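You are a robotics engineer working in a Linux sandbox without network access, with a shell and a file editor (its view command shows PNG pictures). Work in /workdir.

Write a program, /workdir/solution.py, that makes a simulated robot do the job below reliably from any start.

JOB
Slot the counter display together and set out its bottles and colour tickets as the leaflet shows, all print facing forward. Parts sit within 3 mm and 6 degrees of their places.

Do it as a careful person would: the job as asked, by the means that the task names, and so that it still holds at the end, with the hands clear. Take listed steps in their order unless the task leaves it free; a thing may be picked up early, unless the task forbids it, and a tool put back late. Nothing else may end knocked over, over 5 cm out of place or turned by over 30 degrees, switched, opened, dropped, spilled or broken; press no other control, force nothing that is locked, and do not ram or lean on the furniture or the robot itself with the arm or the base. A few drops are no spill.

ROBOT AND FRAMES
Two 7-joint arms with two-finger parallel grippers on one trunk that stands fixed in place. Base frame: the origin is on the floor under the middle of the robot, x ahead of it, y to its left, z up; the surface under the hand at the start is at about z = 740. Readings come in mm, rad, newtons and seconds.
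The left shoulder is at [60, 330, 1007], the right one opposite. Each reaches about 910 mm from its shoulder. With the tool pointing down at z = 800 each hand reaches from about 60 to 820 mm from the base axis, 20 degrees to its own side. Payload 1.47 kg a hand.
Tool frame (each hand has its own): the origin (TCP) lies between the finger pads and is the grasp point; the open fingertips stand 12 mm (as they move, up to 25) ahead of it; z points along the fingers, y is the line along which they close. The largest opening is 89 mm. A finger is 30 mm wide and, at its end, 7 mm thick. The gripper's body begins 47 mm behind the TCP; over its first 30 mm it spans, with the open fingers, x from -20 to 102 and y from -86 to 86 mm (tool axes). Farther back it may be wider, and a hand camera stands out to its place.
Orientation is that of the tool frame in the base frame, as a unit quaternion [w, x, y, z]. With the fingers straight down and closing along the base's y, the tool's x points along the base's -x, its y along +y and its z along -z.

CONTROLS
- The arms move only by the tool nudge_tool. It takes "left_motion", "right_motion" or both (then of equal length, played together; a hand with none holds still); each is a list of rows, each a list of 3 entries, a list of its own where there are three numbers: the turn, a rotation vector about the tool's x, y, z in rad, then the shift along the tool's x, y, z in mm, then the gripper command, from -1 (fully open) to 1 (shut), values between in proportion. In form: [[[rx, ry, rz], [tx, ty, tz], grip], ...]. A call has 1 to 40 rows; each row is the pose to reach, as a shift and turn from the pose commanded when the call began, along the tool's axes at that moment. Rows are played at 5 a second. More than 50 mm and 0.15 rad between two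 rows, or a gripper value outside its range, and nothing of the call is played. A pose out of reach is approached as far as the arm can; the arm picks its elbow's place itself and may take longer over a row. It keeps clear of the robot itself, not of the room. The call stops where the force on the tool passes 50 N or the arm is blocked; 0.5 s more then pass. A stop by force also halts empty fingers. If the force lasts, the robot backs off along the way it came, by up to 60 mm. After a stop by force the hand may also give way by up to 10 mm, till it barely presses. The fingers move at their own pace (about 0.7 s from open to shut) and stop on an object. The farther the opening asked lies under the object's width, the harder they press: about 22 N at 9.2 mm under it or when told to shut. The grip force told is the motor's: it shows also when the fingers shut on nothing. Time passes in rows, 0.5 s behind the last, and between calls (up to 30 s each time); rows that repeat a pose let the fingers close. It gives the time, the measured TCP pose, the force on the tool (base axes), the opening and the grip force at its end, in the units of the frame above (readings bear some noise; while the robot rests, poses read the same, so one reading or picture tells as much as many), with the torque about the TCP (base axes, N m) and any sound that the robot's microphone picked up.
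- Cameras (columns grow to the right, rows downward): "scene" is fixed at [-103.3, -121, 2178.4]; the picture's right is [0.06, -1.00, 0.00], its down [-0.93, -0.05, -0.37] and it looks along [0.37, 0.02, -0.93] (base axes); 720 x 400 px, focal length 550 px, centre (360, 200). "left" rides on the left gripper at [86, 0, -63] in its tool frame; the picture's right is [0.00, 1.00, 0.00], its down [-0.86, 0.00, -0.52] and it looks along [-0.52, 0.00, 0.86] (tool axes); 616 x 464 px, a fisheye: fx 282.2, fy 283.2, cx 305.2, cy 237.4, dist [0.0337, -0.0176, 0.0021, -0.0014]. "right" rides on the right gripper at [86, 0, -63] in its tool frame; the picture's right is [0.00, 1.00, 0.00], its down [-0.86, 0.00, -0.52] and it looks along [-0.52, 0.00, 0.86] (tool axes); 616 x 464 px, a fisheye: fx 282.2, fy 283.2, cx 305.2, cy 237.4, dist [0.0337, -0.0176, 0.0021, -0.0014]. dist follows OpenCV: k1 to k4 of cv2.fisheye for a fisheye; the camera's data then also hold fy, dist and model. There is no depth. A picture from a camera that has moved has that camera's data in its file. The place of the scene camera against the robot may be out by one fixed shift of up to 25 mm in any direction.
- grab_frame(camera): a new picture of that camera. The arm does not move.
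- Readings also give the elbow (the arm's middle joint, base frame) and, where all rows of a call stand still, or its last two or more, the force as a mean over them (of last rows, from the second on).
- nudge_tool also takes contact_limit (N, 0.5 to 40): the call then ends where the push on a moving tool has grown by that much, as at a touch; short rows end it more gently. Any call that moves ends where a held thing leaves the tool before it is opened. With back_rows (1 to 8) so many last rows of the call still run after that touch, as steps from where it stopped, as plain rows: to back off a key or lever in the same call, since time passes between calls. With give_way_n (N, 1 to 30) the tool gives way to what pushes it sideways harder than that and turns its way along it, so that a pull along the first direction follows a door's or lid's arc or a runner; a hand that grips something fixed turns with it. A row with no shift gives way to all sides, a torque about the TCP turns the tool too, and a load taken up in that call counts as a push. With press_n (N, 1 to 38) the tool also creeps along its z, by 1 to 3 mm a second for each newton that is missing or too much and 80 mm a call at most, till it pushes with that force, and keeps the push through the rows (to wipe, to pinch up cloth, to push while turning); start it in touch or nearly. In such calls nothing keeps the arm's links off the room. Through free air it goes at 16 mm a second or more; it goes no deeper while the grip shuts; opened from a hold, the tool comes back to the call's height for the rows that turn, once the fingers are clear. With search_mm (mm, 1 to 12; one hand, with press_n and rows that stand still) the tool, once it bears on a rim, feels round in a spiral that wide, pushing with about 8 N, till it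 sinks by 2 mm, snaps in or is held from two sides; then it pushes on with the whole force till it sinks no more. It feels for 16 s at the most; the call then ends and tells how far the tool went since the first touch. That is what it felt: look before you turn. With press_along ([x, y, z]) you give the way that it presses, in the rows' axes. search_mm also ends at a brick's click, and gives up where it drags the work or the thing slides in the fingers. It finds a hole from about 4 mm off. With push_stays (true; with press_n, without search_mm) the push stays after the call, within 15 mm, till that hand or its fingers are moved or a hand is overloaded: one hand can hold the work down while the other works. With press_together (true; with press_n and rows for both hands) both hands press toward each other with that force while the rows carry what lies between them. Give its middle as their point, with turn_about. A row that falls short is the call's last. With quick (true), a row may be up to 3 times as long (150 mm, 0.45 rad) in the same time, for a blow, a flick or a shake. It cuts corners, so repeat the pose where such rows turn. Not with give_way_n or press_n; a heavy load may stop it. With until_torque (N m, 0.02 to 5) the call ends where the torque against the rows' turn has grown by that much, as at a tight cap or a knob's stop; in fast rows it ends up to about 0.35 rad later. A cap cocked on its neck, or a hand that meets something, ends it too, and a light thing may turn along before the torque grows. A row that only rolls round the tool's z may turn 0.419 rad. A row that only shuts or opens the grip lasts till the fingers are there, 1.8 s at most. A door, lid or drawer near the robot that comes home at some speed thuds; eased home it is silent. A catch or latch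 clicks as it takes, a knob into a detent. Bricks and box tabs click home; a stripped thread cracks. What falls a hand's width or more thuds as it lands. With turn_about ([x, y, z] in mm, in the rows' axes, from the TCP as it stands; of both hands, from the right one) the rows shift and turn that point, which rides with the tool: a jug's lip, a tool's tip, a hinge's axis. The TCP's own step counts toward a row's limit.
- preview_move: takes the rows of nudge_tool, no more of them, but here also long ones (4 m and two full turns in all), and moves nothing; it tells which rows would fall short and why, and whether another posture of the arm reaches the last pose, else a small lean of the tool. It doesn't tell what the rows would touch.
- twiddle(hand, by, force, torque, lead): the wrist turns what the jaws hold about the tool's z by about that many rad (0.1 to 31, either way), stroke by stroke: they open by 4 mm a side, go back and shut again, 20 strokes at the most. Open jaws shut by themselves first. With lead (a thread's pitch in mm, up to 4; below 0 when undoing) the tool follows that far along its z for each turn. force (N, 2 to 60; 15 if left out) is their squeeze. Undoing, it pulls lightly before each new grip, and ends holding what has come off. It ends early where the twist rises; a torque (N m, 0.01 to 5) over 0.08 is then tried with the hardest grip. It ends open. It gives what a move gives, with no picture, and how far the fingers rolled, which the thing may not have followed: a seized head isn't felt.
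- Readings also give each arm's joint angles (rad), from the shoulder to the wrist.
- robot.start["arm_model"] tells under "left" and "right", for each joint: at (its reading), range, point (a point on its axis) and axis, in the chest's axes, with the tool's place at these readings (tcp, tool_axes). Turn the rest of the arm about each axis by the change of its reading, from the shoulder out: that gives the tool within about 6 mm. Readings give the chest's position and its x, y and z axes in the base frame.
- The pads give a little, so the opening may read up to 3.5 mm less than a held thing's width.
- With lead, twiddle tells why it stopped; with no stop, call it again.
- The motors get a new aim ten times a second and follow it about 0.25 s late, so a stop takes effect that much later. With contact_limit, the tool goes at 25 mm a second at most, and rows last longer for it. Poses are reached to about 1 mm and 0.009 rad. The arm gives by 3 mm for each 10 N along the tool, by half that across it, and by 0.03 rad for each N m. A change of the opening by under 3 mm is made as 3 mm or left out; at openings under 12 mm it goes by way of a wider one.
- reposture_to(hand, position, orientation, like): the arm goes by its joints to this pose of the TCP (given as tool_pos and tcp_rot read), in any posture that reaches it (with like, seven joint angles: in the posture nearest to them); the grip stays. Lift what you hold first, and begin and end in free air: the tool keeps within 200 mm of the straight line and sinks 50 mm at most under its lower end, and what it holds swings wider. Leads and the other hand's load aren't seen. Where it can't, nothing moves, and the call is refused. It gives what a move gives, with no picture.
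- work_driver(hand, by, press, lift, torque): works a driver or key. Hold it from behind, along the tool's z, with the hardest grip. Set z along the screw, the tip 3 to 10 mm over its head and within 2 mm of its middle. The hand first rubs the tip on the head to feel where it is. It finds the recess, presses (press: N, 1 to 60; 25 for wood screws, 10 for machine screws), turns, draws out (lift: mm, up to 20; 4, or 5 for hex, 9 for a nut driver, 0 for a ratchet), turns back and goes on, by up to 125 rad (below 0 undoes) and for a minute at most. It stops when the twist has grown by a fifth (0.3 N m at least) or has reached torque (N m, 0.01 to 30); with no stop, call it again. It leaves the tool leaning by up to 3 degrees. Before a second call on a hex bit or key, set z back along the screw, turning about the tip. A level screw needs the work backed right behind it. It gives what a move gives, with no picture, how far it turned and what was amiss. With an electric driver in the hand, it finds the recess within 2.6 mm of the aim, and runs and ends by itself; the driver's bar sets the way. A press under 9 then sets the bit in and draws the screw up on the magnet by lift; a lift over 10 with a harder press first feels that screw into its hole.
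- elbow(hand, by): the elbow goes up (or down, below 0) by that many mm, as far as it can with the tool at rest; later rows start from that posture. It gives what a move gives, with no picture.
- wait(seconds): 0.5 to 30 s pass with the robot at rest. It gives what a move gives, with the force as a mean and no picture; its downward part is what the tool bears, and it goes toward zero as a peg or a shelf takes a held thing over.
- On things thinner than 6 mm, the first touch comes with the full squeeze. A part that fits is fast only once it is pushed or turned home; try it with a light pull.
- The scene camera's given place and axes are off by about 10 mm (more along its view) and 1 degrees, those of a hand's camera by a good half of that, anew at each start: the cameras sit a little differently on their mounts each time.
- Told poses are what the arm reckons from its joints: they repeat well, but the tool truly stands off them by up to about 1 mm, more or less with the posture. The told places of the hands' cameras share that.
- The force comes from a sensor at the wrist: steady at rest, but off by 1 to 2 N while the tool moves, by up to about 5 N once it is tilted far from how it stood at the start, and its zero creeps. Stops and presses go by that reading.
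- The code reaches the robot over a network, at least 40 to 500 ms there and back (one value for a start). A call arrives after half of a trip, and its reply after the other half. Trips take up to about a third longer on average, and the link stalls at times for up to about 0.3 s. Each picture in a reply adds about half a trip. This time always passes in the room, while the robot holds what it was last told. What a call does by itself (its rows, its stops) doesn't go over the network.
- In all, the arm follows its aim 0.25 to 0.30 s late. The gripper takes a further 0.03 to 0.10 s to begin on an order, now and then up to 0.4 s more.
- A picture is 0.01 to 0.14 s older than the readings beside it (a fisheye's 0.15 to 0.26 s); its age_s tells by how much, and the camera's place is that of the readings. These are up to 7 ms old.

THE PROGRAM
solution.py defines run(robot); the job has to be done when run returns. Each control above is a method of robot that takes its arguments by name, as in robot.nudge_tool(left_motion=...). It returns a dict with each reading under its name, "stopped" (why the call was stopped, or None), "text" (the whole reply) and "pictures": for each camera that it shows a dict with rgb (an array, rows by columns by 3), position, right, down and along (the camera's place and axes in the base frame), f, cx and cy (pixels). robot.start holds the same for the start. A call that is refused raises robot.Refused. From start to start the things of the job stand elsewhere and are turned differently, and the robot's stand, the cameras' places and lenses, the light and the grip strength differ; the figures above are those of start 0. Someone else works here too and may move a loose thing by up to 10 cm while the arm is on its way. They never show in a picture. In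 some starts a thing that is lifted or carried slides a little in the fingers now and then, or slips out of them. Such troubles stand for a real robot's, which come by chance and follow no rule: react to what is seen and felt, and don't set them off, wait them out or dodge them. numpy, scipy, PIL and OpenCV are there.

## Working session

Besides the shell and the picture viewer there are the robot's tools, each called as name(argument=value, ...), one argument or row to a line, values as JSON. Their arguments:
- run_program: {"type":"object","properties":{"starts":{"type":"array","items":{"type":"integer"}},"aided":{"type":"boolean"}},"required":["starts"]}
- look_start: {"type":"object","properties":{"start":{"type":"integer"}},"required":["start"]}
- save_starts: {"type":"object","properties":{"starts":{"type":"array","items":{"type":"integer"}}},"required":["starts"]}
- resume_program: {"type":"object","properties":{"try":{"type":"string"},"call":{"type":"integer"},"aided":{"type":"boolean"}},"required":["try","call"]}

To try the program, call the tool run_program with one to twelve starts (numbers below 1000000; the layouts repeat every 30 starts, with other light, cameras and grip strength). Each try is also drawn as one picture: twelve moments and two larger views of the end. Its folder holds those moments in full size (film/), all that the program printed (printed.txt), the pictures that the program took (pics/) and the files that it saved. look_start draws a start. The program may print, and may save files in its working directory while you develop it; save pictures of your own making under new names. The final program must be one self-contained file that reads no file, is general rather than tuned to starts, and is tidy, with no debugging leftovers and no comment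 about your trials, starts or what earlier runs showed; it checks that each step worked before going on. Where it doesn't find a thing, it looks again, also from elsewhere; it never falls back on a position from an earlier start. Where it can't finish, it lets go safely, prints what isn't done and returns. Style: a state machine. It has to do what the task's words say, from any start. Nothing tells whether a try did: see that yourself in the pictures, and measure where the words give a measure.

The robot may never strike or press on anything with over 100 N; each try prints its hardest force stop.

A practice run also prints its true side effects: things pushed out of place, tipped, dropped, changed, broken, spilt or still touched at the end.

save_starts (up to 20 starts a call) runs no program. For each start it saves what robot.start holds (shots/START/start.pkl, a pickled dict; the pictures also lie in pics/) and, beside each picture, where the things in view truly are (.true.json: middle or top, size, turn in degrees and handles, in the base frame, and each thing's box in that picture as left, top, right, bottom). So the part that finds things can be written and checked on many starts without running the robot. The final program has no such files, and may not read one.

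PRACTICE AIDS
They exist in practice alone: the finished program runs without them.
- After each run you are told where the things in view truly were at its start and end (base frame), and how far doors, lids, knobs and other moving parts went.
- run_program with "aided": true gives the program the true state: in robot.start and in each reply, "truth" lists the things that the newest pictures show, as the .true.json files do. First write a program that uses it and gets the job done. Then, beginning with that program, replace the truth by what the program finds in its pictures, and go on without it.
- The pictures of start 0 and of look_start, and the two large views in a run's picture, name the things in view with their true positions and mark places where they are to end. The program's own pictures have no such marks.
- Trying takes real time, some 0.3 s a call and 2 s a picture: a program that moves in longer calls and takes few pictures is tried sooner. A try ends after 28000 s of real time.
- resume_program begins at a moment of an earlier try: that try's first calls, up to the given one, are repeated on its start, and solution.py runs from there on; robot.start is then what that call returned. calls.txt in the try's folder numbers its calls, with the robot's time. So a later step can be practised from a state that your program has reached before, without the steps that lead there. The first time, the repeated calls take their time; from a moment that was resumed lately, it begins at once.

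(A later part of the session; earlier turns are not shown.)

```bash
cd /workdir && ls && wc -l src/*.py
```

```text
__pycache__
pics
runs
shots
solution.py
src
src_016
src_017
src_018
src_019
src_020
src_021
src_022
start0
w
   340 src/a_geometry.py
   367 src/b_vision.py
     8 src/build.py
   346 src/c_arm.py
   376 src/d_plan.py
    94 src/dev.py
   963 src/e_job.py
    18 src/resume.py
  2512 total
```

```bash
cd /workdir && cat src/e_job.py
```

```text
# ---------------------------------------------------------------- the job

# How far off a thing may be before it is fitted: shifts and turns in its own frame.
FIXED = np.array([.01, .01, .01, 1e-5, 1e-5, 1e-5])
FIRM = np.array([.8, .8, .8, .01, .01, .01])
LOOSE = np.array([4, 4, 4, .04, .04, .04])
RESTING = {'panel': (4, 1.5, .7, .04, .004, .01), 'strip': (1, 4, .7, .003, .04, .006),
           'tier': (5, 5, 1, .01, .005, .04), 'bottle': (5, 5, 1, .006, .006, .001),
           'ticket': (.6, 4, .6, .01, .06, .03), 'lying': (1, 5, 5, .1, .02, .001)}
SEATED = {'panel': (.5, .4, .4, .025, .002, .005), 'tier': (.6, 1.5, .6, .003, .01, .004)}
HOLDER_STAGES = {'panel': [(10, 'y')], 'strip': [(10, 'x')], 'ticket': [(10, 'x')]}
SLIDING = np.array([3, .5, 4, .006, .05, .005])
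MOST_TROUBLES, SEAT_PLAY, PLAIN, SURE = 60, 3.3, .68, .78


def probes(ways):
    """Offsets (x, y) to try when a thing does not go in."""
    steps = [(0, 0)]
    for size in (1, 2, 3.2) if ways == 'x' else (.7, 1.4, 2.1):
        steps += [(s * size, 0) for s in (1, -1) if 'x' in ways] + [(0, s * size) for s in (1, -1) if 'y' in ways]
        steps += [(s * size * .8, t * size * .8) for s in (1, -1) for t in (1, -1) if ways == 'xy' and size < 1]
    return np.array(steps)


class Job:
    """The state machine: each state is a method that returns the next state."""

    def __init__(self, robot):
        self.link = Link(robot)
        self.left, self.right = self.arms = Arm(self.link, 'left'), Arm(self.link, 'right')
        self.base, self.room = Thing('base', 'base', base_shape(), 'white'), None
        self.things, self.places = [], []
        self.wanted, self.place, self.grasp, self.origin, self.target = None, None, None, None, None
        self.troubles, self.fumbles, self.reviews, self.idle_torque = 0, 0, 0, 0.
        panels = [self.add(1, Thing(f'{name} side panel', 'panel', panel_shape(), 'teal'), (PANEL_X, y, -12), [(12, 'xy')])
                  for name, y in (('left', SIDE), ('right', -SIDE))]
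        for step, name, height, colour, x, top, notch, line_of_print in (
                (2, 'middle rail', 32, 'green', -20.5, 46, 30, None), (2, 'rear rail', 32, 'green', 39.5, 82, 66, None),
                (2, 'front sign', 44, 'pink', -70, 46, 30, (30, 80, 4.5)), (3, 'header sign', 160, 'pink', 66.5, 142, 111.8, (141, 80, 7))):
            self.add(step, Thing(name, 'strip', strip_shape(height, colour), colour, lettering=line_of_print), (PANEL_X + x, 0, notch - 28),
                     [(top - notch + 16, 'y'), (top - notch, 'x')], panels, (x, 0, top))
        self.sign, self.header = self.things[-2:]
        tiers = {colour: self.add(step, Thing(f'{colour} tier', 'tier', tier_shape(colour), colour), (PANEL_X + x, 0, top - 12),
                                  [(18, 'xy')], panels, (x, 0, top + 18))
                 for step, colour, x, top in ((4, 'cream', -37.5, 46), (5, 'gold', 22.5, 82))}
        for step, size, radius, height, tier, x, top in ((6, 'tall', 18.5, 127, 'gold', 22.5, 82), (7, 'small', 16, 104, 'cream', -37.5, 46)):
            for colour, y in zip(ORDER, COLUMNS):
                self.add(step, Thing(f'{size} {colour} bottle', 'bottle', bottle_shape(radius, height, colour), colour, 2 * radius),
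                         (PANEL_X + x, y, top - POCKET_DEPTH), [(POCKET_DEPTH, 'xy')], [tiers[tier]])
        for colour, y in zip(ORDER, COLUMNS):
            self.add(8, Thing(f'{colour} ticket', 'ticket', ticket_shape(colour), colour, lettering=(22, 11, 3)),
                     (TICKET_X, y, -TICKET_DEPTH), [(TICKET_DEPTH, 'x')])

    def add(self, step, thing, seat, *more):
        self.things.append(thing)
        self.places.append(Place(thing, shift(*seat), *more, step=step))
        return thing

    def run(self, state):
        while state:
            DEV.state(self, state)  #DEV
            try:
                state = state()
            except Trouble as trouble:
                DEV.note('TROUBLE', trouble)  #DEV
                self.troubles += 1
                state = self.recover if self.troubles < MOST_TROUBLES else self.stop

    # ---- the room

    def other(self, arm):
        return self.right if arm is self.left else self.left

    def place_of(self, thing):
        return self.places[self.things.index(thing)]

    def missing(self):
        """What has to be looked for; pale things come last, since glare makes others look like them."""
        things = [thing for thing in self.things if thing.pose is None and not thing.given_up]
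        return sorted(things, key=lambda thing: thing.colour in ('white', 'cream'))

    def solids(self, *but):
        """The things of the kit that are known, and their holders."""
        things = [thing.boxes() for thing in [self.base, *self.things] if thing.pose is not None and thing not in but]
        return joined(*things, placed(self.room, HOLDERS))

    def obstacles(self, *but):
        """What a hand must keep clear of; where a missing thing may be counts as filled."""
        if self.room is None:
            return blocks((150, 1200, -900, 900, 700, 1010), (-900, 1200, -900, -520, 0, 1600))
        room, missing = [MAT, TABLE, WALL, LEAFLET, CLOTH], self.missing()
        if any(thing.kind in ('bottle', 'panel') or thing.last_pose is not None for thing in missing):
            room.append(blocks((-247, 450, -678, 680, TABLE_Z, 125)))
        if self.header in missing:
            room.append(blocks((-40, 130, 140, 440, TABLE_Z, 145)))
        return joined(self.solids(*but, *[arm.load for arm in self.arms]), placed(self.room, joined(*room)))

    def body(self, arm):
        return joined(arm.boxes(), *([arm.load.boxes()] if arm.load else []))

    def surroundings(self, arm, margin=20):
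        return joined(self.obstacles(), grown(self.body(self.other(arm)), margin))

    def planner(self, place):
        return Planner(self.arms, place, place.goal(self.base), self.obstacles(place.thing), self.room)

    def make_room(self, arm, poses):
        """Sends the other hand home if it is near one of the poses. Returns whether it is out of their way."""
        def gap():
            return min(clearance(arm.boxes(pose), self.other(arm).boxes(), 70) for pose in poses)

        if gap() < 70:
            self.go_home(self.other(arm))
        return gap() > 15

    def travel(self, arm, goal, opening=None):
        """Takes a hand to a pose, sending the other one home if it is in the way. Returns whether there was a way."""
        if arm.gap(goal, self.other(arm).boxes(), opening) > 20 and arm.go(goal, self.surroundings(arm), opening):
            return True
        self.go_home(self.other(arm))
        return arm.gap(goal, self.other(arm).boxes(), opening) > 12 and arm.go(goal, self.surroundings(arm, 10), opening)

    def go_home(self, arm):
        """Takes an empty hand to its rest if there is a way, if need be after the other hand."""
        def went(arm):
            return not arm.load and (apart(arm.pose, arm.rest)[0] < 10 or arm.go(arm.rest, self.surroundings(arm, 5)))

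        return went(arm) or not arm.load and went(self.other(arm)) and went(arm)

    # ---- looking

    def snap(self, *arms):
        self.link.call('wait', seconds=.5)
        robot = joined(*[arm.boxes() for arm in self.arms])
        views = [View(self.link.call('grab_frame', camera=arm.name)['pictures'][arm.name], arm.camera, robot) for arm in arms]
        DEV.views(views)  #DEV
        return views

    def look(self, arm, focus, azimuth, slope, distance, roll=None, screens=joined()):
        """A picture of the focus from about the wished direction, in a list that is empty if there is no way there."""
        obstacles, screens, tried = self.surroundings(arm), joined(screens, self.other(arm).boxes()[12:]), 0
        for pose in viewpoints(arm, focus, azimuth, slope, distance, roll)[:600]:
            if not hidden(carried(pose, CAMERA_PLACE), np.array([focus]), screens)[0] and arm.gap(pose, obstacles) >= 22:
                if arm.go(pose, obstacles):
                    return self.snap(arm)
                tried += 1
                if tried > 5:
                    break
        return []

    def tour(self, arm, sights):
        """Pictures of points of the work place, each given with its direction and distance."""
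        self.go_home(self.other(arm))
        return [view for point, *how in sights for view in self.look(arm, carried(self.room, point), *how)]

    def look_round(self, point, distance):
        """Pictures of a point from above and from several sides, by the hands that are near enough."""
        arms = sorted(self.arms, key=lambda arm: np.linalg.norm(arm.shoulder - point))
        arms, local = arms[:1 + (np.linalg.norm(arms[1].shoulder - point) < 900)], carried(inverse(self.room), point)
        sights = [[(0, 82), (45, 50), (-45, 50)], [(0, 55), (-50, 45)]]
        return [view for arm, ways in list(zip(arms, sights))[::-1]
                for view in self.tour(arm, [(local, arm.bearing(point) + arm.side * aside, slope, distance) for aside, slope in ways])]

    def floored(self, points):
        """Points of the work place, each put on whatever is there to lie on."""
        points = points * [1, 1, 0] + [0, 0, TABLE_Z]
        for boxes, height in ((MAT, MAT_Z), (self.base.shape.boxes, 0)):
            points[inside(points * [1, 1, 0] + boxes[0, 0] * [0, 0, 1], grown(boxes, 12)), 2] = height
        return points

    def below(self, point):
        """The point of the table under a point."""
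        return carried(self.room, carried(inverse(self.room), point) * [1, 1, 0] + TABLE_Z * UP)

    def ground(self, xs, ys):
        """Points of a grid over the work place, but not behind the leaflet."""
        points = self.floored(lattice(np.eye(4), xs, ys)[:, :3, 3])
        return points[(points[:, 0] < 200) | (points[:, 1] > -140)]

    def grounded(self, thing):
        """The thing's pose, set on the ground if it is nearly there."""
        middle = carried(inverse(self.room), thing.middle())
        above = middle[2] - self.floored(middle[None])[0, 2] - (thing.diameter / 2 if thing.lies() else thing.shape.middle[2])
        return raised(thing.pose, -above * (abs(above) < 10))

    def scattered(self, thing, views, step, attitudes):
        """Poses all over the table in which the thing would show its colour."""
        points = self.ground(np.arange(-245, 300, step), np.arange(-670, 560, step))
        middle = carried(attitudes[0], thing.shape.middle)
        points = points[tinted(views, thing.colour, carried(self.room, points + [0, 0, middle[2]]))]
        poses = np.tile(np.array(attitudes)[:, None], (1, len(points), 1, 1))
        poses[..., :3, 3] += points
        return self.room @ poses.reshape(-1, 4, 4)

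    def guesses(self, thing, views, fallen):
        """Yields sets of poses that the thing may have, with their coarseness; fallen adds the lying ones."""
        if thing.kind == 'bottle':
            yield self.scattered(thing, views, 4, [np.eye(4)]), 3.5
            if fallen:
                lying = shift(0, 0, thing.diameter / 2) @ turn('y', 90) @ shift(0, 0, -thing.shape.height / 2)
                yield self.scattered(thing, views, 6, [turn('z', yaw) @ lying for yaw in range(0, 180, 12)]), 5
        elif thing.kind == 'tier':
            yield self.scattered(thing, views, 7, [turn('z', yaw) for yaw in range(-90, 90, 4)]), 6
        else:
            holders, xs, ys, attitudes = {
                'panel': (PANEL_HOLDERS, around(30, 3), [0], [turn('x', lean) for lean in (-4, -2, 0, 2, 4)]),
                'strip': (STRIP_HOLDERS, [0], around(36, 3), [turn('y', lean) for lean in (-5, -3, -1.5, 0, 1.5, 3, 5)]),
                'ticket': (TICKET_HOLDERS, [0], around(8, 2), [turn('y', lean) for lean in (-6, 0, 6)])}[thing.kind]
            taken = [other.pose[:3, 3] for other in self.things if other.pose is not None and other.kind == thing.kind]
            for holder in (self.room @ holder for holder in holders):
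                if not any((abs(carried(inverse(holder), foot)) < (max(xs) + 8, max(ys) + 8, 8)).all() for foot in taken):
                    yield lattice(holder, xs, ys, attitudes), 2
        place = self.place_of(thing)
        if place.tries and all(taker.done for taker in place.takers):
            heights = [shift(0, 0, height) for height in range(0, round(place.depth) + 4, 2)]
            yield lattice(place.goal(self.base), [0], around(30 if place.entry else 0, 3), heights), 2

    def best_fit(self, thing, views, options, anchors=None):
        """Fits the thing from each option (seed, doubt, pivot), and leaves it at the best.

        The first option is favoured, and so is its attitude. Returns the share of the outline that was found.
        """
        results, start = [], {other: other.pose for other in anchors or {}}
        for seed, doubt, pivot in options:
            for other, pose in {**start, thing: seed}.items():
                other.pose = pose
            doubts = {**(anchors or {}), thing: np.array(doubt)}
            hits, count = fit(views, doubts, self.solids, pivots={thing: pivot})[thing]
            twist = 90 - abs(90 - apart(thing.pose, options[0][0])[1])
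            score = hits - .4 * count - (5 + .03 * count) * bool(results) - (twist / 3) ** 2
            if not results or share_of(hits, count) > results[0][1] + .04:
                results.append((score, share_of(hits, count), {other: other.pose for other in doubts}))
        _, share, poses = max(results, key=lambda result: result[0])
        for other, pose in poses.items():
            other.pose = pose
        return share

    def confirm(self, thing, views):
        """Measures again a thing that should be about where it was. Returns the share of its outline found."""
        if thing.astray:
            return self.best_fit(thing, views, [(thing.pose, 2 * FIRM, thing.pose)])
        doubt = np.array(RESTING['lying' if thing.lies() else thing.kind], float)
        if abs(carried(inverse(self.room), thing.pose[:3, 3])[2] - MAT_Z) > 10 and thing.kind != 'bottle':
            doubt = np.maximum(doubt, FIRM)
        seeds = [thing.pose]
        if thing.kind in ('panel', 'strip'):
            leans = [thing.pose @ turn('x' if thing.kind == 'panel' else 'y', lean) for lean in around(8, .5)]
            seeds += likeliest(views, thing, np.array(leans), 2, self.solids(thing), 1)
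        share = self.best_fit(thing, views, [(seed, doubt, seed) for seed in seeds])
        if thing.kind in ('tier', 'bottle'):
            seeds = [self.grounded(thing)]
            if thing.kind == 'tier' or thing.lies():
                length, middle = np.eye(3)[2 if thing.lies() else 1], frame(thing.middle())
                for spin in (0, 180) if thing.lies() else (0,):
                    slides = [middle @ turn('z', spin) @ inverse(middle) @ seeds[0] @ frame(length * step) for step in around(36, 2)]
                    seeds += likeliest(views, thing, np.array(slides), 2, self.solids(thing), 2)
< truncated lines 259-691 >
... it by a better grip."""
        giver, thing = self.grasp.arm, self.place.thing
        taker, thing.astray, giver.sag = self.other(giver), True, SAG / 2
        self.go_home(taker)
        self.hold_out()
        focus, distance = thing.middle(), 150 + thing.shape.half.max()
        views = self.snap(giver) + [view for aside, slope in ((-35, 55), (35, 35)) for view in self.look(
            taker, focus, taker.bearing(focus) + aside, slope, distance, screens=joined(self.solids(thing)))]
        if self.measure_held(views) > .35:
            self.orient(thing, views)
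            giver.grip = inverse(thing.pose) @ giver.pose
        thing.pose, giver.sag = giver.pose @ inverse(giver.grip), 0
        return self.receive

    def receive(self):
        """The free hand takes hold; the other one lets go only when it has."""
        giver, thing = self.grasp.arm, self.place.thing
        taker, grasp = self.other(giver), self.hold_out()
        hover, retreat = backed(thing.pose @ grasp.grip, grasp.stand_off(thing, self.grasp)), self.grasp.stand_off(thing, grasp)
        if not taker.go(hover, self.surroundings(taker, 8), grasp.opening):
            raise Trouble(f'the {taker.name} hand does not get to the {thing.name}')
        taker.settle(hover)
        if self.best_fit(thing, self.snap(*self.arms), [(thing.pose, 1.5 * FIRM, giver.pose)]) > .35:
            giver.grip = inverse(thing.pose) @ giver.pose
        pose = giver.pose @ inverse(giver.grip) @ grasp.grip
        met = taker.feel(backed(pose, 30), 3, 5) or taker.feel(pose, 3, 3)
        if not met or apart(taker.pose, pose)[0] < 3:
            taker.set_fingers(0)
        DEV.note('received', met, apart(taker.pose, pose), taker.read('opening'), grasp.width, taker.read('wrist_force'))  #DEV
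        if not taker.shut_on(grasp.width):
            taker.set_fingers(grasp.opening)
            taker.feel(hover, 8, 4)
            raise Trouble(f'the {taker.name} hand did not get hold of the {thing.name}')
        giver.load, taker.load, taker.grip, taker.width, self.grasp = None, thing, grasp.grip, taker.read('opening'), grasp
        giver.set_fingers(giver.width + 10)
        giver.feel(backed(giver.aim, retreat), 5, 5)
        self.go_home(giver)
        return self.carry

    def carry(self):
        """Brings the thing over its place, if possible so high that it may slide in the fingers on the way."""
        arm, place = self.grasp.arm, self.place
        if self.grasp.spin is None:
            return self.present
        self.target = place.goal(self.base) @ turn('z', self.grasp.spin)
        for arm.sag in (SAG, SAG / 2, 0):
            hover = perch(arm, self.target @ arm.grip, place.depth + 18 + arm.sag, self.obstacles(), None, 9)
            if hover is not None and self.travel(arm, hover):
                return self.align
        raise Trouble(f'there is no way to the place of the {place.thing.name}')

    def measure_held(self, views):
        """Fits the thing in the fingers, where it may have slid, together with its takers."""
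        arm, thing = self.grasp.arm, self.place.thing
        pads, wide = arm.pose @ shift(0, 0, tip_length(arm.width) - 10), min(self.place.tries, 2)
        sideways = around(min(8 * self.place.tries - 4, 20), 4)
        up, doubt = square_to(pads[:3, 1], UP), SLIDING + self.grasp.odd * np.eye(6)[3] * .04
        slides = [raised(pads, -drop, up) @ shift(x, 0, 0) @ turn('y', angle) @ turn('x', roll) @ inverse(pads) @ thing.pose
                  for x in sideways for drop in range(-4 * wide, 37, 4) for angle in around(9 * wide, 3)
                  for roll in around(5 * self.grasp.odd, 5)]
        seeds = likeliest(views, thing, np.array(slides), 3, self.solids(thing), 2)
        before = thing.pose  #DEV
        share = self.best_fit(thing, views, [(thing.pose, FIRM, thing.pose)] + [(seed, doubt, pads) for seed in seeds], self.anchors())
        DEV.fitted(self, 'held', views, [thing, self.base, *self.place.takers], share, before)  #DEV
        return share

    def align(self):
        """The free hand looks at the thing and its place, from other sides at each try."""
        arm, place, thing, watcher = self.grasp.arm, self.place, self.place.thing, self.other(self.grasp.arm)
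        focus, small = carried(self.target, (0, 0, place.depth + 22)), thing.kind in ('bottle', 'ticket')
        azimuths = [(-40,) if small else (-72, -20), (-60, -5), (-85, -35)][(place.tries - 1) % 3]
        distance = {'panel': 240, 'bottle': 240, 'ticket': 180}.get(thing.kind, 280)
        views = [view for azimuth in azimuths for view in self.look(watcher, focus, azimuth * watcher.side, 36, distance, screens=self.solids(thing))]
        views += self.snap(arm) if thing.kind not in ('panel', 'strip') or len(views) < 2 else []
        if self.measure_held(views) < .35:
            thing.pose = arm.pose @ inverse(arm.grip)
            if place.tries % 3 == 1:
                raise Trouble(f'the {thing.name} is not seen in the fingers')
        before = thing.pose
        if thing.astray:
            self.orient(thing, views)
        arm.grip, arm.sag = inverse(thing.pose) @ arm.pose, 0
        self.target = place.goal(self.base) @ turn('z', self.grasp.spin)
        seated = self.target @ arm.grip
        if apart(before, thing.pose)[1] > 45 or place.final and (arm.strain(seated) == np.inf or clearance(arm.boxes(seated), self.obstacles()) < -4):
            return self.put_back
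        return self.insert

    def stand(self):
        """Where the held thing's foot is from its seat."""
        return self.place.thing.pose[:3, 3] - self.target[:3, 3]

    def aside(self):
        """The held thing's offset from its seat: a shift in x and y, and a turn in degrees."""
        return np.array([*self.stand()[:2], wrapped(heading(self.place.thing.pose) - heading(self.target))])

    def lower(self, offset, height, force, step):
        """Steers the held thing's foot to an offset and a height over its seat. Returns whether it met something."""
        arm = self.grasp.arm
        axes = (turn('z', offset[2]) @ self.target @ arm.grip)[:3, :3]
        lever = axes @ arm.asked_axes.T @ (arm.pose - self.place.thing.pose)[:3, 3]
        met = arm.feel(frame(self.target[:3, 3] + [*offset[:2], height] + lever, axes), force, step)
        DEV.lowered(self, height, offset, met)  #DEV
        return met

    def wriggle(self, offset):
        """Finds the way on for a thing that has caught on an edge. Returns the offset that lets it pass.

        Across a narrow gap it is rubbed to and fro; where the torque tells that one end has caught, it swings about the other.
        """
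        caught = self.stand()[2]
        ways = min(self.place.stages, key=lambda stage: abs(stage[0] - caught))[1]
        for probe in probes(ways):
            there = offset + (*probe, 0)
            if probe.any() and ways == 'x':
                self.lower(self.aside(), caught - .7, 6, 1)
                end = np.clip((self.grasp.arm.read('ft_torque')[0] - self.idle_torque) / .15, -1, 1)
                DEV.note('  low end', round(end, 1))  #DEV
                self.lower(there - (0, 0, np.degrees(end * probe[0] / SIDE)), caught - .7, 4, .4)
                there = np.where((True, False, True), self.aside(), offset)
            elif probe.any():
                self.lower((*self.stand()[:2], offset[2]), caught + 1.8, 5, 2)
                self.lower(there, caught + 1.2, 5, 2)
            if not self.lower(there, caught - 3.5, 2.5 if probe.any() else 4, .9) or self.stand()[2] < max(SEAT_PLAY, caught - 2):
                return there
        raise Trouble(f'the {self.place.thing.name} does not go in')

    def insert(self):
        """Feels the thing down into its seat."""
        arm, place, offset = self.grasp.arm, self.place, np.zeros(3)
        if arm.feel(arm.eased(raised(self.target @ arm.grip, place.depth + 14)), 3, 4):
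            raise Trouble(f'the {place.thing.name} met something over its place')
        arm.settle(raised(self.target @ arm.grip, place.depth + 9))
        marks, self.idle_torque = [(place.depth + 5, 2)], arm.read('ft_torque')[0]
        for height, _ in [*place.stages, (0, '')]:
            marks += [(height + 2, 2.5), (height - 2.5, .9)]
        for height, step in marks:
            while height < self.stand()[2] - .5 and self.lower(offset, height, 2.5, step):
                if self.stand()[2] < SEAT_PLAY or not place.stages:
                    return self.release
                offset = self.wriggle(offset)
        if not self.lower(offset, -9, 2.5, .9):
            raise Trouble(f'nothing bears the {place.thing.name}')
        return self.release

    def release(self):
        """Lets go; a long thing could have turned in the fingers, so a picture has to show both its ends down."""
        arm, place, thing = self.grasp.arm, self.place, self.place.thing
        if place.entry:
            aside = carried(inverse(self.base.pose @ place.seat), thing.pose[:3, 3])[1]
            if abs(aside) > 1:
                arm.feel(shift(*self.base.pose[:3, 1] * -aside) @ arm.aim, 3, 1)
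        if thing.kind in ('panel', 'strip', 'tier') and self.measure_held(self.snap(self.other(arm))) > .45:
            ends = thing.shape.points[thing.shape.points[:, 2] < 13]
            if (carried(inverse(self.target) @ thing.pose, ends) - ends)[:, 2].max() > 5:
                arm.grip = inverse(thing.pose) @ arm.pose
                raise Trouble(f'the {thing.name} is not down in its seat')
        thing.pose, others, here = self.target, self.obstacles(), arm.aim
        room = [(min(1.5, clearance(arm.boxes(shift(-back, 0, 0) @ here, arm.width + more), others)) - back / 9, more, back)
                for more in (5.5, 8) + (11,) * (thing.kind != 'tier') for back in (0, 1.5)]
        _, more, back = max(room)
        arm.load, thing.astray, here = None, False, shift(-back, 0, 0) @ here
        arm.set_fingers(arm.width + more, here)
        return self.withdraw

    def withdraw(self):
        arm = self.grasp.arm
        here = arm.aim
        arm.feel(raised(here, 16), 6, 4)
        hover = perch(arm, here, 45, self.obstacles(), None, 10)
        if hover is None or arm.feel(arm.eased(raised(here, 34)), 6, 5) or arm.feel(hover, 6, 5):
            self.rise(arm)
        return self.inspect

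    def inspect(self):
        """Checks that the thing stays where it belongs."""
        place, thing, views = self.place, self.place.thing, self.snap(*self.arms)
        heights = np.array([raised(self.target, height) for height in np.arange(0, place.depth + 4, 3)])
        seeds = likeliest(views, thing, heights, 2.5, self.solids(thing), 1)
        options = [(self.target, SEATED.get(thing.kind, FIRM), self.target)] + [(seed, LOOSE, seed) for seed in seeds]
        share = self.best_fit(thing, views, options, self.anchors()) if place.final else self.confirm(thing, views)
        DEV.fitted(self, 'inspect', views, [thing, self.base, *place.takers], share, self.target)  #DEV
        DEV.note('misfit', *np.round(place.misfit(self.base), 2))  #DEV
        if share < .35:
            thing.lose()
        for arm in self.arms:
            arm.snags = []
        return self.choose

    # ---- states: trouble and the end

    def recover(self):
        """Gets the hands into free air, and goes on from what is then in them."""
        if self.room is None or self.place is None:
            return self.raise_arms
        for arm in self.arms:
            if arm.load and not arm.holds():
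                arm.load.lose()
                arm.load = None
                arm.set_fingers(arm.width + 8)
            self.rise(arm)
        if self.grasp and self.grasp.arm.load:
            self.fumbles += 1
            if self.fumbles > 6:
                return self.set_down
            if self.place.tries % 3 == 0 and (self.place.final or self.place.thing.astray) and self.grasp.spin is not None:
                self.place.tries += not self.place.final
                return self.put_back
            self.place.tries += 1
            return self.carry
        for arm in self.arms:
            self.go_home(arm)
        return self.choose

    def put_back(self):
        """Gets a new grip on a thing that will not go in: where it came from or, if it had fallen, with the other hand."""
        thing = self.place.thing
        self.grasp.spin = None if thing.astray else 0
        if not thing.astray:
            self.place = Place(thing, inverse(self.base.pose) @ self.origin, HOLDER_STAGES.get(thing.kind, []))
        return self.carry

    def lay_down(self, arm):
        """Lets go of a load on a free spot of the mat or, if there is no way to one, on whatever is under it."""
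        thing, others = arm.load, self.solids(arm.load)
        spots = self.ground(np.arange(-150, 100, 40), np.arange(-380, 381, 40))
        poses = [frame(carried(self.room, spot)) @ attitude(yaw) for spot in spots for yaw in range(0, 360, 45)]
        loads = [placed(pose @ inverse(arm.grip), thing.shape.boxes) for pose in poses]
        poses = [raised(pose, pose[2, 3] + 30 - (load[:, 0] - extents(load))[:, 2].min()) for pose, load in zip(poses, loads)]
        poses = [(arm.strain(pose) - arm.gap(raised(pose, -30), others) + apart(pose, arm.pose)[0] / 100, pose) for pose in poses if arm.strain(pose) < 5]
        arm.sag = 0
        any(self.travel(arm, pose) for _, pose in sorted(poses, key=lambda option: option[0])[:6])
        arm.feel(raised(arm.aim, -150), 3, 3)
        arm.load = None
        thing.lose()
        arm.set_fingers(arm.width + 10)
        self.rise(arm)

    def set_down(self):
        """Starts afresh with a thing that cannot be placed as it is held."""
        self.lay_down(self.grasp.arm)
        return self.choose

    def review(self):
        """Looks the whole display over, and once more takes up what is not as it should be."""
        self.reviews += 1
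        views = self.tour(self.left, [((-20, 20, 60), -25, 40, 300)]) + self.tour(self.right, [((-20, -20, 60), 25, 40, 300)])
        DEV.review(self, views)  #DEV
        self.recheck(self.things, views)
        if self.reviews > 1 or all(thing.done for thing in self.things):
            return self.stop
        for place in self.places:
            place.revive()
        return self.choose

    def stop(self):
        """Sets down what is still held, takes the hands away and tells how the job stands."""
        for arm in self.arms:
            try:
                if arm.load:
                    self.lay_down(arm)
                self.go_home(arm)
            except Trouble as trouble:
                print(f'trouble: {trouble}')
        undone = [thing.name for thing in self.things if not thing.done]
        print('not done: ' + ', '.join(undone) if undone else 'the display is complete')
        DEV.finish(self)  #DEV
        return None


def run(robot):
    job = Job(robot)
    job.run(job.raise_arms)
```

```bash
cd /workdir && sed -n 255,480p src/e_job.py
```

```text
                length, middle = np.eye(3)[2 if thing.lies() else 1], frame(thing.middle())
                for spin in (0, 180) if thing.lies() else (0,):
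                    slides = [middle @ turn('z', spin) @ inverse(middle) @ seeds[0] @ frame(length * step) for step in around(36, 2)]
                    seeds += likeliest(views, thing, np.array(slides), 2, self.solids(thing), 2)
            share = self.best_fit(thing, views, [(seed, doubt, seed) for seed in seeds])
        return share

    def orient(self, thing, views):
        """Of the poses in which a fallen thing looks much the same, gives it the one that its outline and print agree with."""
        def agreement(pose):
            thing.pose = pose
            hits, count = fit(views, {thing: FIRM}, self.solids, (2.5, 2))[thing]
            return hits - .4 * count

        quarters = range(0, 360, 90) if thing.kind == 'ticket' else (0,)
        same, flipped = thing.turned(np.eye(4), turn('y', 180))
        thing.pose = flipped if thing.kind not in ('panel', 'ticket') and agreement(flipped) > agreement(same) + 2 else same
        if thing.lettering:
            poses = thing.turned(*[turn('z', face) @ turn('x', quarter) for face in (0, 180) for quarter in quarters])
            plain = [lettering(views, thing, pose, self.solids(thing)) for pose in poses]
            DEV.note('print', thing.name, [value and round(100 * value) for value in plain])  #DEV
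            unseen = .05 if thing.kind == 'ticket' else .03
            thing.pose = poses[np.argmax([(unseen if value is None else value) + .005 * (k == 0) for k, value in enumerate(plain)])]

    def twins(self, thing, margin):
        """Boxes round the other things of a thing's colour."""
        return grown(joined(*[other.boxes() for other in [self.base, *self.things]
                              if other is not thing and other.pose is not None and other.colour == thing.colour]), margin)

    def supports(self, thing):
        return joined(self.solids(thing), placed(self.room, joined(MAT, TABLE)))

    def fit_fallen(self, thing, views, poses):
        """Fits a thing of any attitude near the best of the poses, without the edges that may be those of its twins.

        Returns the share of its outline that was found, marked down if it would float.
        """
        results, screens = [(0, 0, None)], joined(self.solids(thing), self.twins(thing, 3.5))
        for thing.pose in homed(views, thing, poses, screens, 4) if len(poses) else ():
            self.orient(thing, views)
            hits, count = fit(views, {thing: LOOSE}, lambda thing: screens)[thing]
            hits *= 1 - .5 * ramp(clearance(thing.boxes(), self.supports(thing)), 5, 15)
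            results.append((hits - .4 * count, share_of(hits, count), thing.pose))
        _, share, thing.pose = max(results, key=lambda result: result[0])
        return share

    def locate(self, thing, views, enough, span):
        """Searches the views for a thing whose place is not known; enough is the share of outline needed.

        With a span it may also be lying, and within that of its last place it may have fallen in any way.
        """
        def note(share, astray):
            if share > 0 and all(np.linalg.norm(thing.middle() - mirage) > 8 for mirage in thing.mirages):
                found.append((share, thing.pose, astray))
            thing.pose = None

        found, others = [(0, None, False)], self.solids(thing)
        for poses, depth in self.guesses(thing, views, span > 0):
            seeds = likeliest(views, thing, poses, depth, others, 20 if depth > 2 else 1)
            for seed in [seed for seed in seeds if clearance(placed(seed, thing.shape.core), others) > -5][:4]:
                if max(result[0] for result in found) < SURE:
                    thing.pose = seed
                    note(self.confirm(thing, views), False)
            if max(result[0] for result in found) > PLAIN:
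                break
        if span and thing.last_pose is not None and max(result[0] for result in found) < SURE:
            barred = joined(grown(others, 3), placed(self.room, joined(LEAFLET, *[CLOTH] * (thing.colour == 'teal'))))
            poses = tumbled(views, thing, self.below(thing.last_place()), span, self.supports(thing), self.twins(thing, 1.5), barred)
            note(self.fit_fallen(thing, views, poses) - .06, True)
        share, pose, astray = max(found, key=lambda result: result[0])
        thing.pose, thing.astray = (pose, astray) if share > enough else (None, False)
        if share > enough:
            thing.vouched = thing.last_pose is not None and np.linalg.norm(thing.middle() - thing.last_place()) < 4
        DEV.found(self, thing, [round(f[0], 2) * (-1) ** f[2] for f in found[1:]]) if span or share > enough else 0  #DEV

    def locate_missing(self, views, enough, span=130):
        """Takes first what is plainly there, so that it cannot be mistaken for the rest."""
        for thing in self.missing():
            self.locate(thing, views, PLAIN if thing.last_pose is None else SURE, 0)
        for thing in self.missing():
            self.locate(thing, views, enough, span)

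    def take_stock(self, views, enough, span):
        """Notes what has gone and what is there; a fallen thing counts as found only after a closer look."""
        sought = self.missing()
        DEV.dump(self, 'stock', views, sought)  #DEV
        self.locate_missing(views, enough, span)
        unfound = self.missing()
        self.recheck([thing for thing in self.things if thing not in sought], views)
        if self.missing() != unfound:
            sought += [thing for thing in self.missing() if thing not in sought]
            self.locate_missing(views, enough, span)
        for thing in sought:
            if thing.astray:
                closer = views[-4:] + self.look_round(thing.middle(), 220)
                before = thing.pose  #DEV
                share = self.fit_fallen(thing, closer, np.array([thing.pose]))
                DEV.fitted(self, 'close', closer, [thing], share, before) if share else 0  #DEV
                thing.vouched = thing.astray = share > .62
                thing.pose = thing.pose if thing.astray else None

    def recheck(self, things, views):
        """Marks as missing the things that the views should show where they were last seen, and do not."""
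        for thing in things:
            if thing.pose is not None and not thing.vouched:
                pose = thing.pose
                hits, count = fit(views, {thing: LOOSE / 2}, self.solids, (4, 2.5, 2))[thing]
                thing.pose = pose
                if count > 30 and hits < .25 * count:
                    DEV.note('NOTE gone', thing.name, round(hits), count)  #DEV
                    thing.lose()

    def anchors(self):
        """The base and the things that take the present one, set back into their seats: they tie the views to the display."""
        for taker in self.place.takers:
            seat = self.place_of(taker).goal(self.base)
            off = inverse(seat) @ taker.pose
            taker.pose = seat @ (turn('x', np.degrees(off[2, 1])) if taker.kind == 'panel' else shift(0, off[1, 3], 0))
        return {self.base: FIXED, **{taker: np.array(SEATED[taker.kind]) for taker in self.place.takers}}

    def read_marks(self, views):
        """Gives each colour the column that the base marks with it."""
        marks = carried(self.base.pose, [[(MARK_X, y + along, 0) for along in around(12, 4)] for y in COLUMNS])
        seen = {colour: np.zeros(len(COLUMNS)) for colour in ORDER}
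        for view, colour in itertools.product(views, ORDER):
            match = view.match(colour) * (view.rgb.mean(2) if colour == 'white' else 1)
            seen[colour] += (sample(match, view.project(marks)) * view.shows(view.project(marks))).mean(1)
        order = max(itertools.permutations(ORDER), key=lambda order: sum(seen[colour][k] for k, colour in enumerate(order)) + (order == ORDER))
        DEV.note('marks' if order == ORDER else 'NOTE marks', order, {colour: seen[colour].round(1) for colour in ORDER})  #DEV
        for place in self.places:
            if place.thing.kind in ('bottle', 'ticket'):
                place.seat[1, 3] = COLUMNS[order.index(place.thing.colour)]

    # ---- states: getting ready

    def raise_arms(self):
        for arm in self.arms:
            arm.asked_opening = 30
            self.link.call('elbow', hand=arm.name, by=300)
            arm.play(line(arm.pose, raised(arm.pose, max(0, arm.rest[2, 3] - arm.pose[2, 3])), 20))
        for arm in self.arms:
            arm.straighten(arm.rest)
        return self.find_base

    def spot_base(self, view, near, span, step):
        """The base's pose by one view alone, within span of a pose; None if it is not plainly seen."""
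        poses = lattice(near, around(span, step), around(span, step), [turn('z', .55 * step * k) for k in range(-2, 3)])
        found = [(PLAIN, None)]
        for seed in likeliest([view], self.base, poses, .9 * step, joined(), 3):
            if step > 5:
                seed = self.spot_base(view, seed, 24, 4)
            if seed is not None:
                self.base.pose, doubts = seed, {self.base: np.array([15, 15, 6, .004, .004, .08])}
                found.append((share_of(*fit([view], doubts, lambda thing: joined(), (8, 5, 3, 2))[self.base]), self.base.pose))
        DEV.note('base', step, [round(r[0], 2) for r in found[1:]]) if step > 5 else 0  #DEV
        return max(found, key=lambda result: result[0])[1]

    def find_base(self):
        self.room = None
        for arm in self.arms:
            arm.camera.mount = np.eye(4)
        sights = [(self.left, 580, 50), (self.right, 580, 50), (self.left, 480, 150), (self.right, 680, -100)]
        for arm, x, y in np.roll(sights, -self.troubles, 0):
            focus = np.array([x, y, 766.])
            for view in self.look(arm, focus, arm.bearing(focus), 62, 420):
                self.room = self.base.pose = self.spot_base(view, frame(focus), 250, 10)
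            if self.room is not None:
                return self.survey
            self.go_home(arm)
        print('the base was not found')
        return self.stop

    def survey(self):
        """Calibrates both cameras on the base, at first without the ticket slots, which are much like the marks by them.

        Then it finds every part.
        """
        close, wide = [], []
        for arm, sights in ((self.left, [((-160, 0, 0), -20, 52, 260), ((-60, 290, 0), 0, 52, 320), ((0, 290, 0), -30, 78, 340)]),
                            (self.right, [((-140, -60, 0), 30, 55, 280), ((20, -200, 50), 50, 45, 300),
                                          ((-90, -280, 20), 10, 80, 340), ((-40, -460, 0), -10, 68, 340)])):
            bearing = arm.bearing(self.room[:3, 3])
            close += self.tour(arm, [((0, 0, 0), bearing, slope, distance, 180 - arm.side * roll) for slope, distance, roll in
                                     ((72, 270, -90), (55, 260, -10), (80, 300, 70), (55, 250, 130))])
            wide += self.tour(arm, sights)
        spotted = [self.spot_base(view, self.room, 32, 4) for view in close]
        self.base.pose = screw(np.median([unscrew(pose) for pose in spotted + [self.room] if pose is not None], axis=0))
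        doubts = {self.base: np.array([8, 8, 5, .002, .002, .02])}
        for self.base.shape, reaches in ((base_shape(columns=()), (14, 9, 6, 4, 3, 2)), (base_shape(), (2, 2))):
            share = share_of(*fit(close + wide, doubts, lambda thing: joined(), reaches, mounts=True)[self.base])
        if share < .75:
            raise Trouble('the cameras do not agree on the base')
        self.room = self.base.pose
        self.locate_missing(wide, .55)
        fit(close + wide, doubts, self.solids, (2, 2), mounts=True)
        self.room = self.base.pose
        DEV.calibrated(self, share, close, wide)  #DEV
        self.read_marks(close)
        return self.choose

    def search(self):
        """Looks for what is missing: where it was last, and then from further places each time."""
        right = [((-90, -280, 20), 10, 78, 340), ((-60, -520, 0), -20, 75, 300), ((-40, -480, 0), -30, 50, 300)]
        left = [((-90, 280, 0), 0, 75, 340), ((40, 300, 0), -10, 58, 320), ((50, 290, 0), 180, 78, 300), ((-120, 40, 0), -30, 62, 300)]
        far = [((200, 250, 0), -10, 60, 300), ((180, 0, 0), -30, 62, 320), ((60, 480, 0), 20, 65, 320)]
        middle = [((-120, -60, 0), 30, 62, 300), ((150, -150, 0), 20, 65, 320), ((0, 0, 0), 40, 70, 320)]
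        rounds, first, views = [(self.right, right), (self.right, middle), (self.left, left), (self.left, far)], self.missing()[0], []
        if first.kind in ('strip', 'tier'):
            rounds = rounds[2:] + rounds[1::-1]
        for thing in self.missing():
            if thing.pose is None and thing.last_pose is not None:
                self.take_stock(self.look_round(self.below(thing.last_place()) + UP * thing.shape.half[2] / 2, 285 + thing.shape.half[2]), .55, 130)
        for (arm, sights), enough in zip(rounds * 2, (.55, .5, .5, .5, .45, .42, .42)):
            if self.missing():
                views = views[-3:] * (enough < .5) + self.tour(arm, sights)
                self.take_stock(views, enough, 260)
        for thing in self.missing():
            print(f'the {thing.name} was not found')
            thing.given_up = True
        return self.choose

    # ---- states: one thing

    def choose(self):
        """Takes up the next step of the leaflet, or what has to come before it; what was given up is tried again a step later."""
        if self.missing():
```

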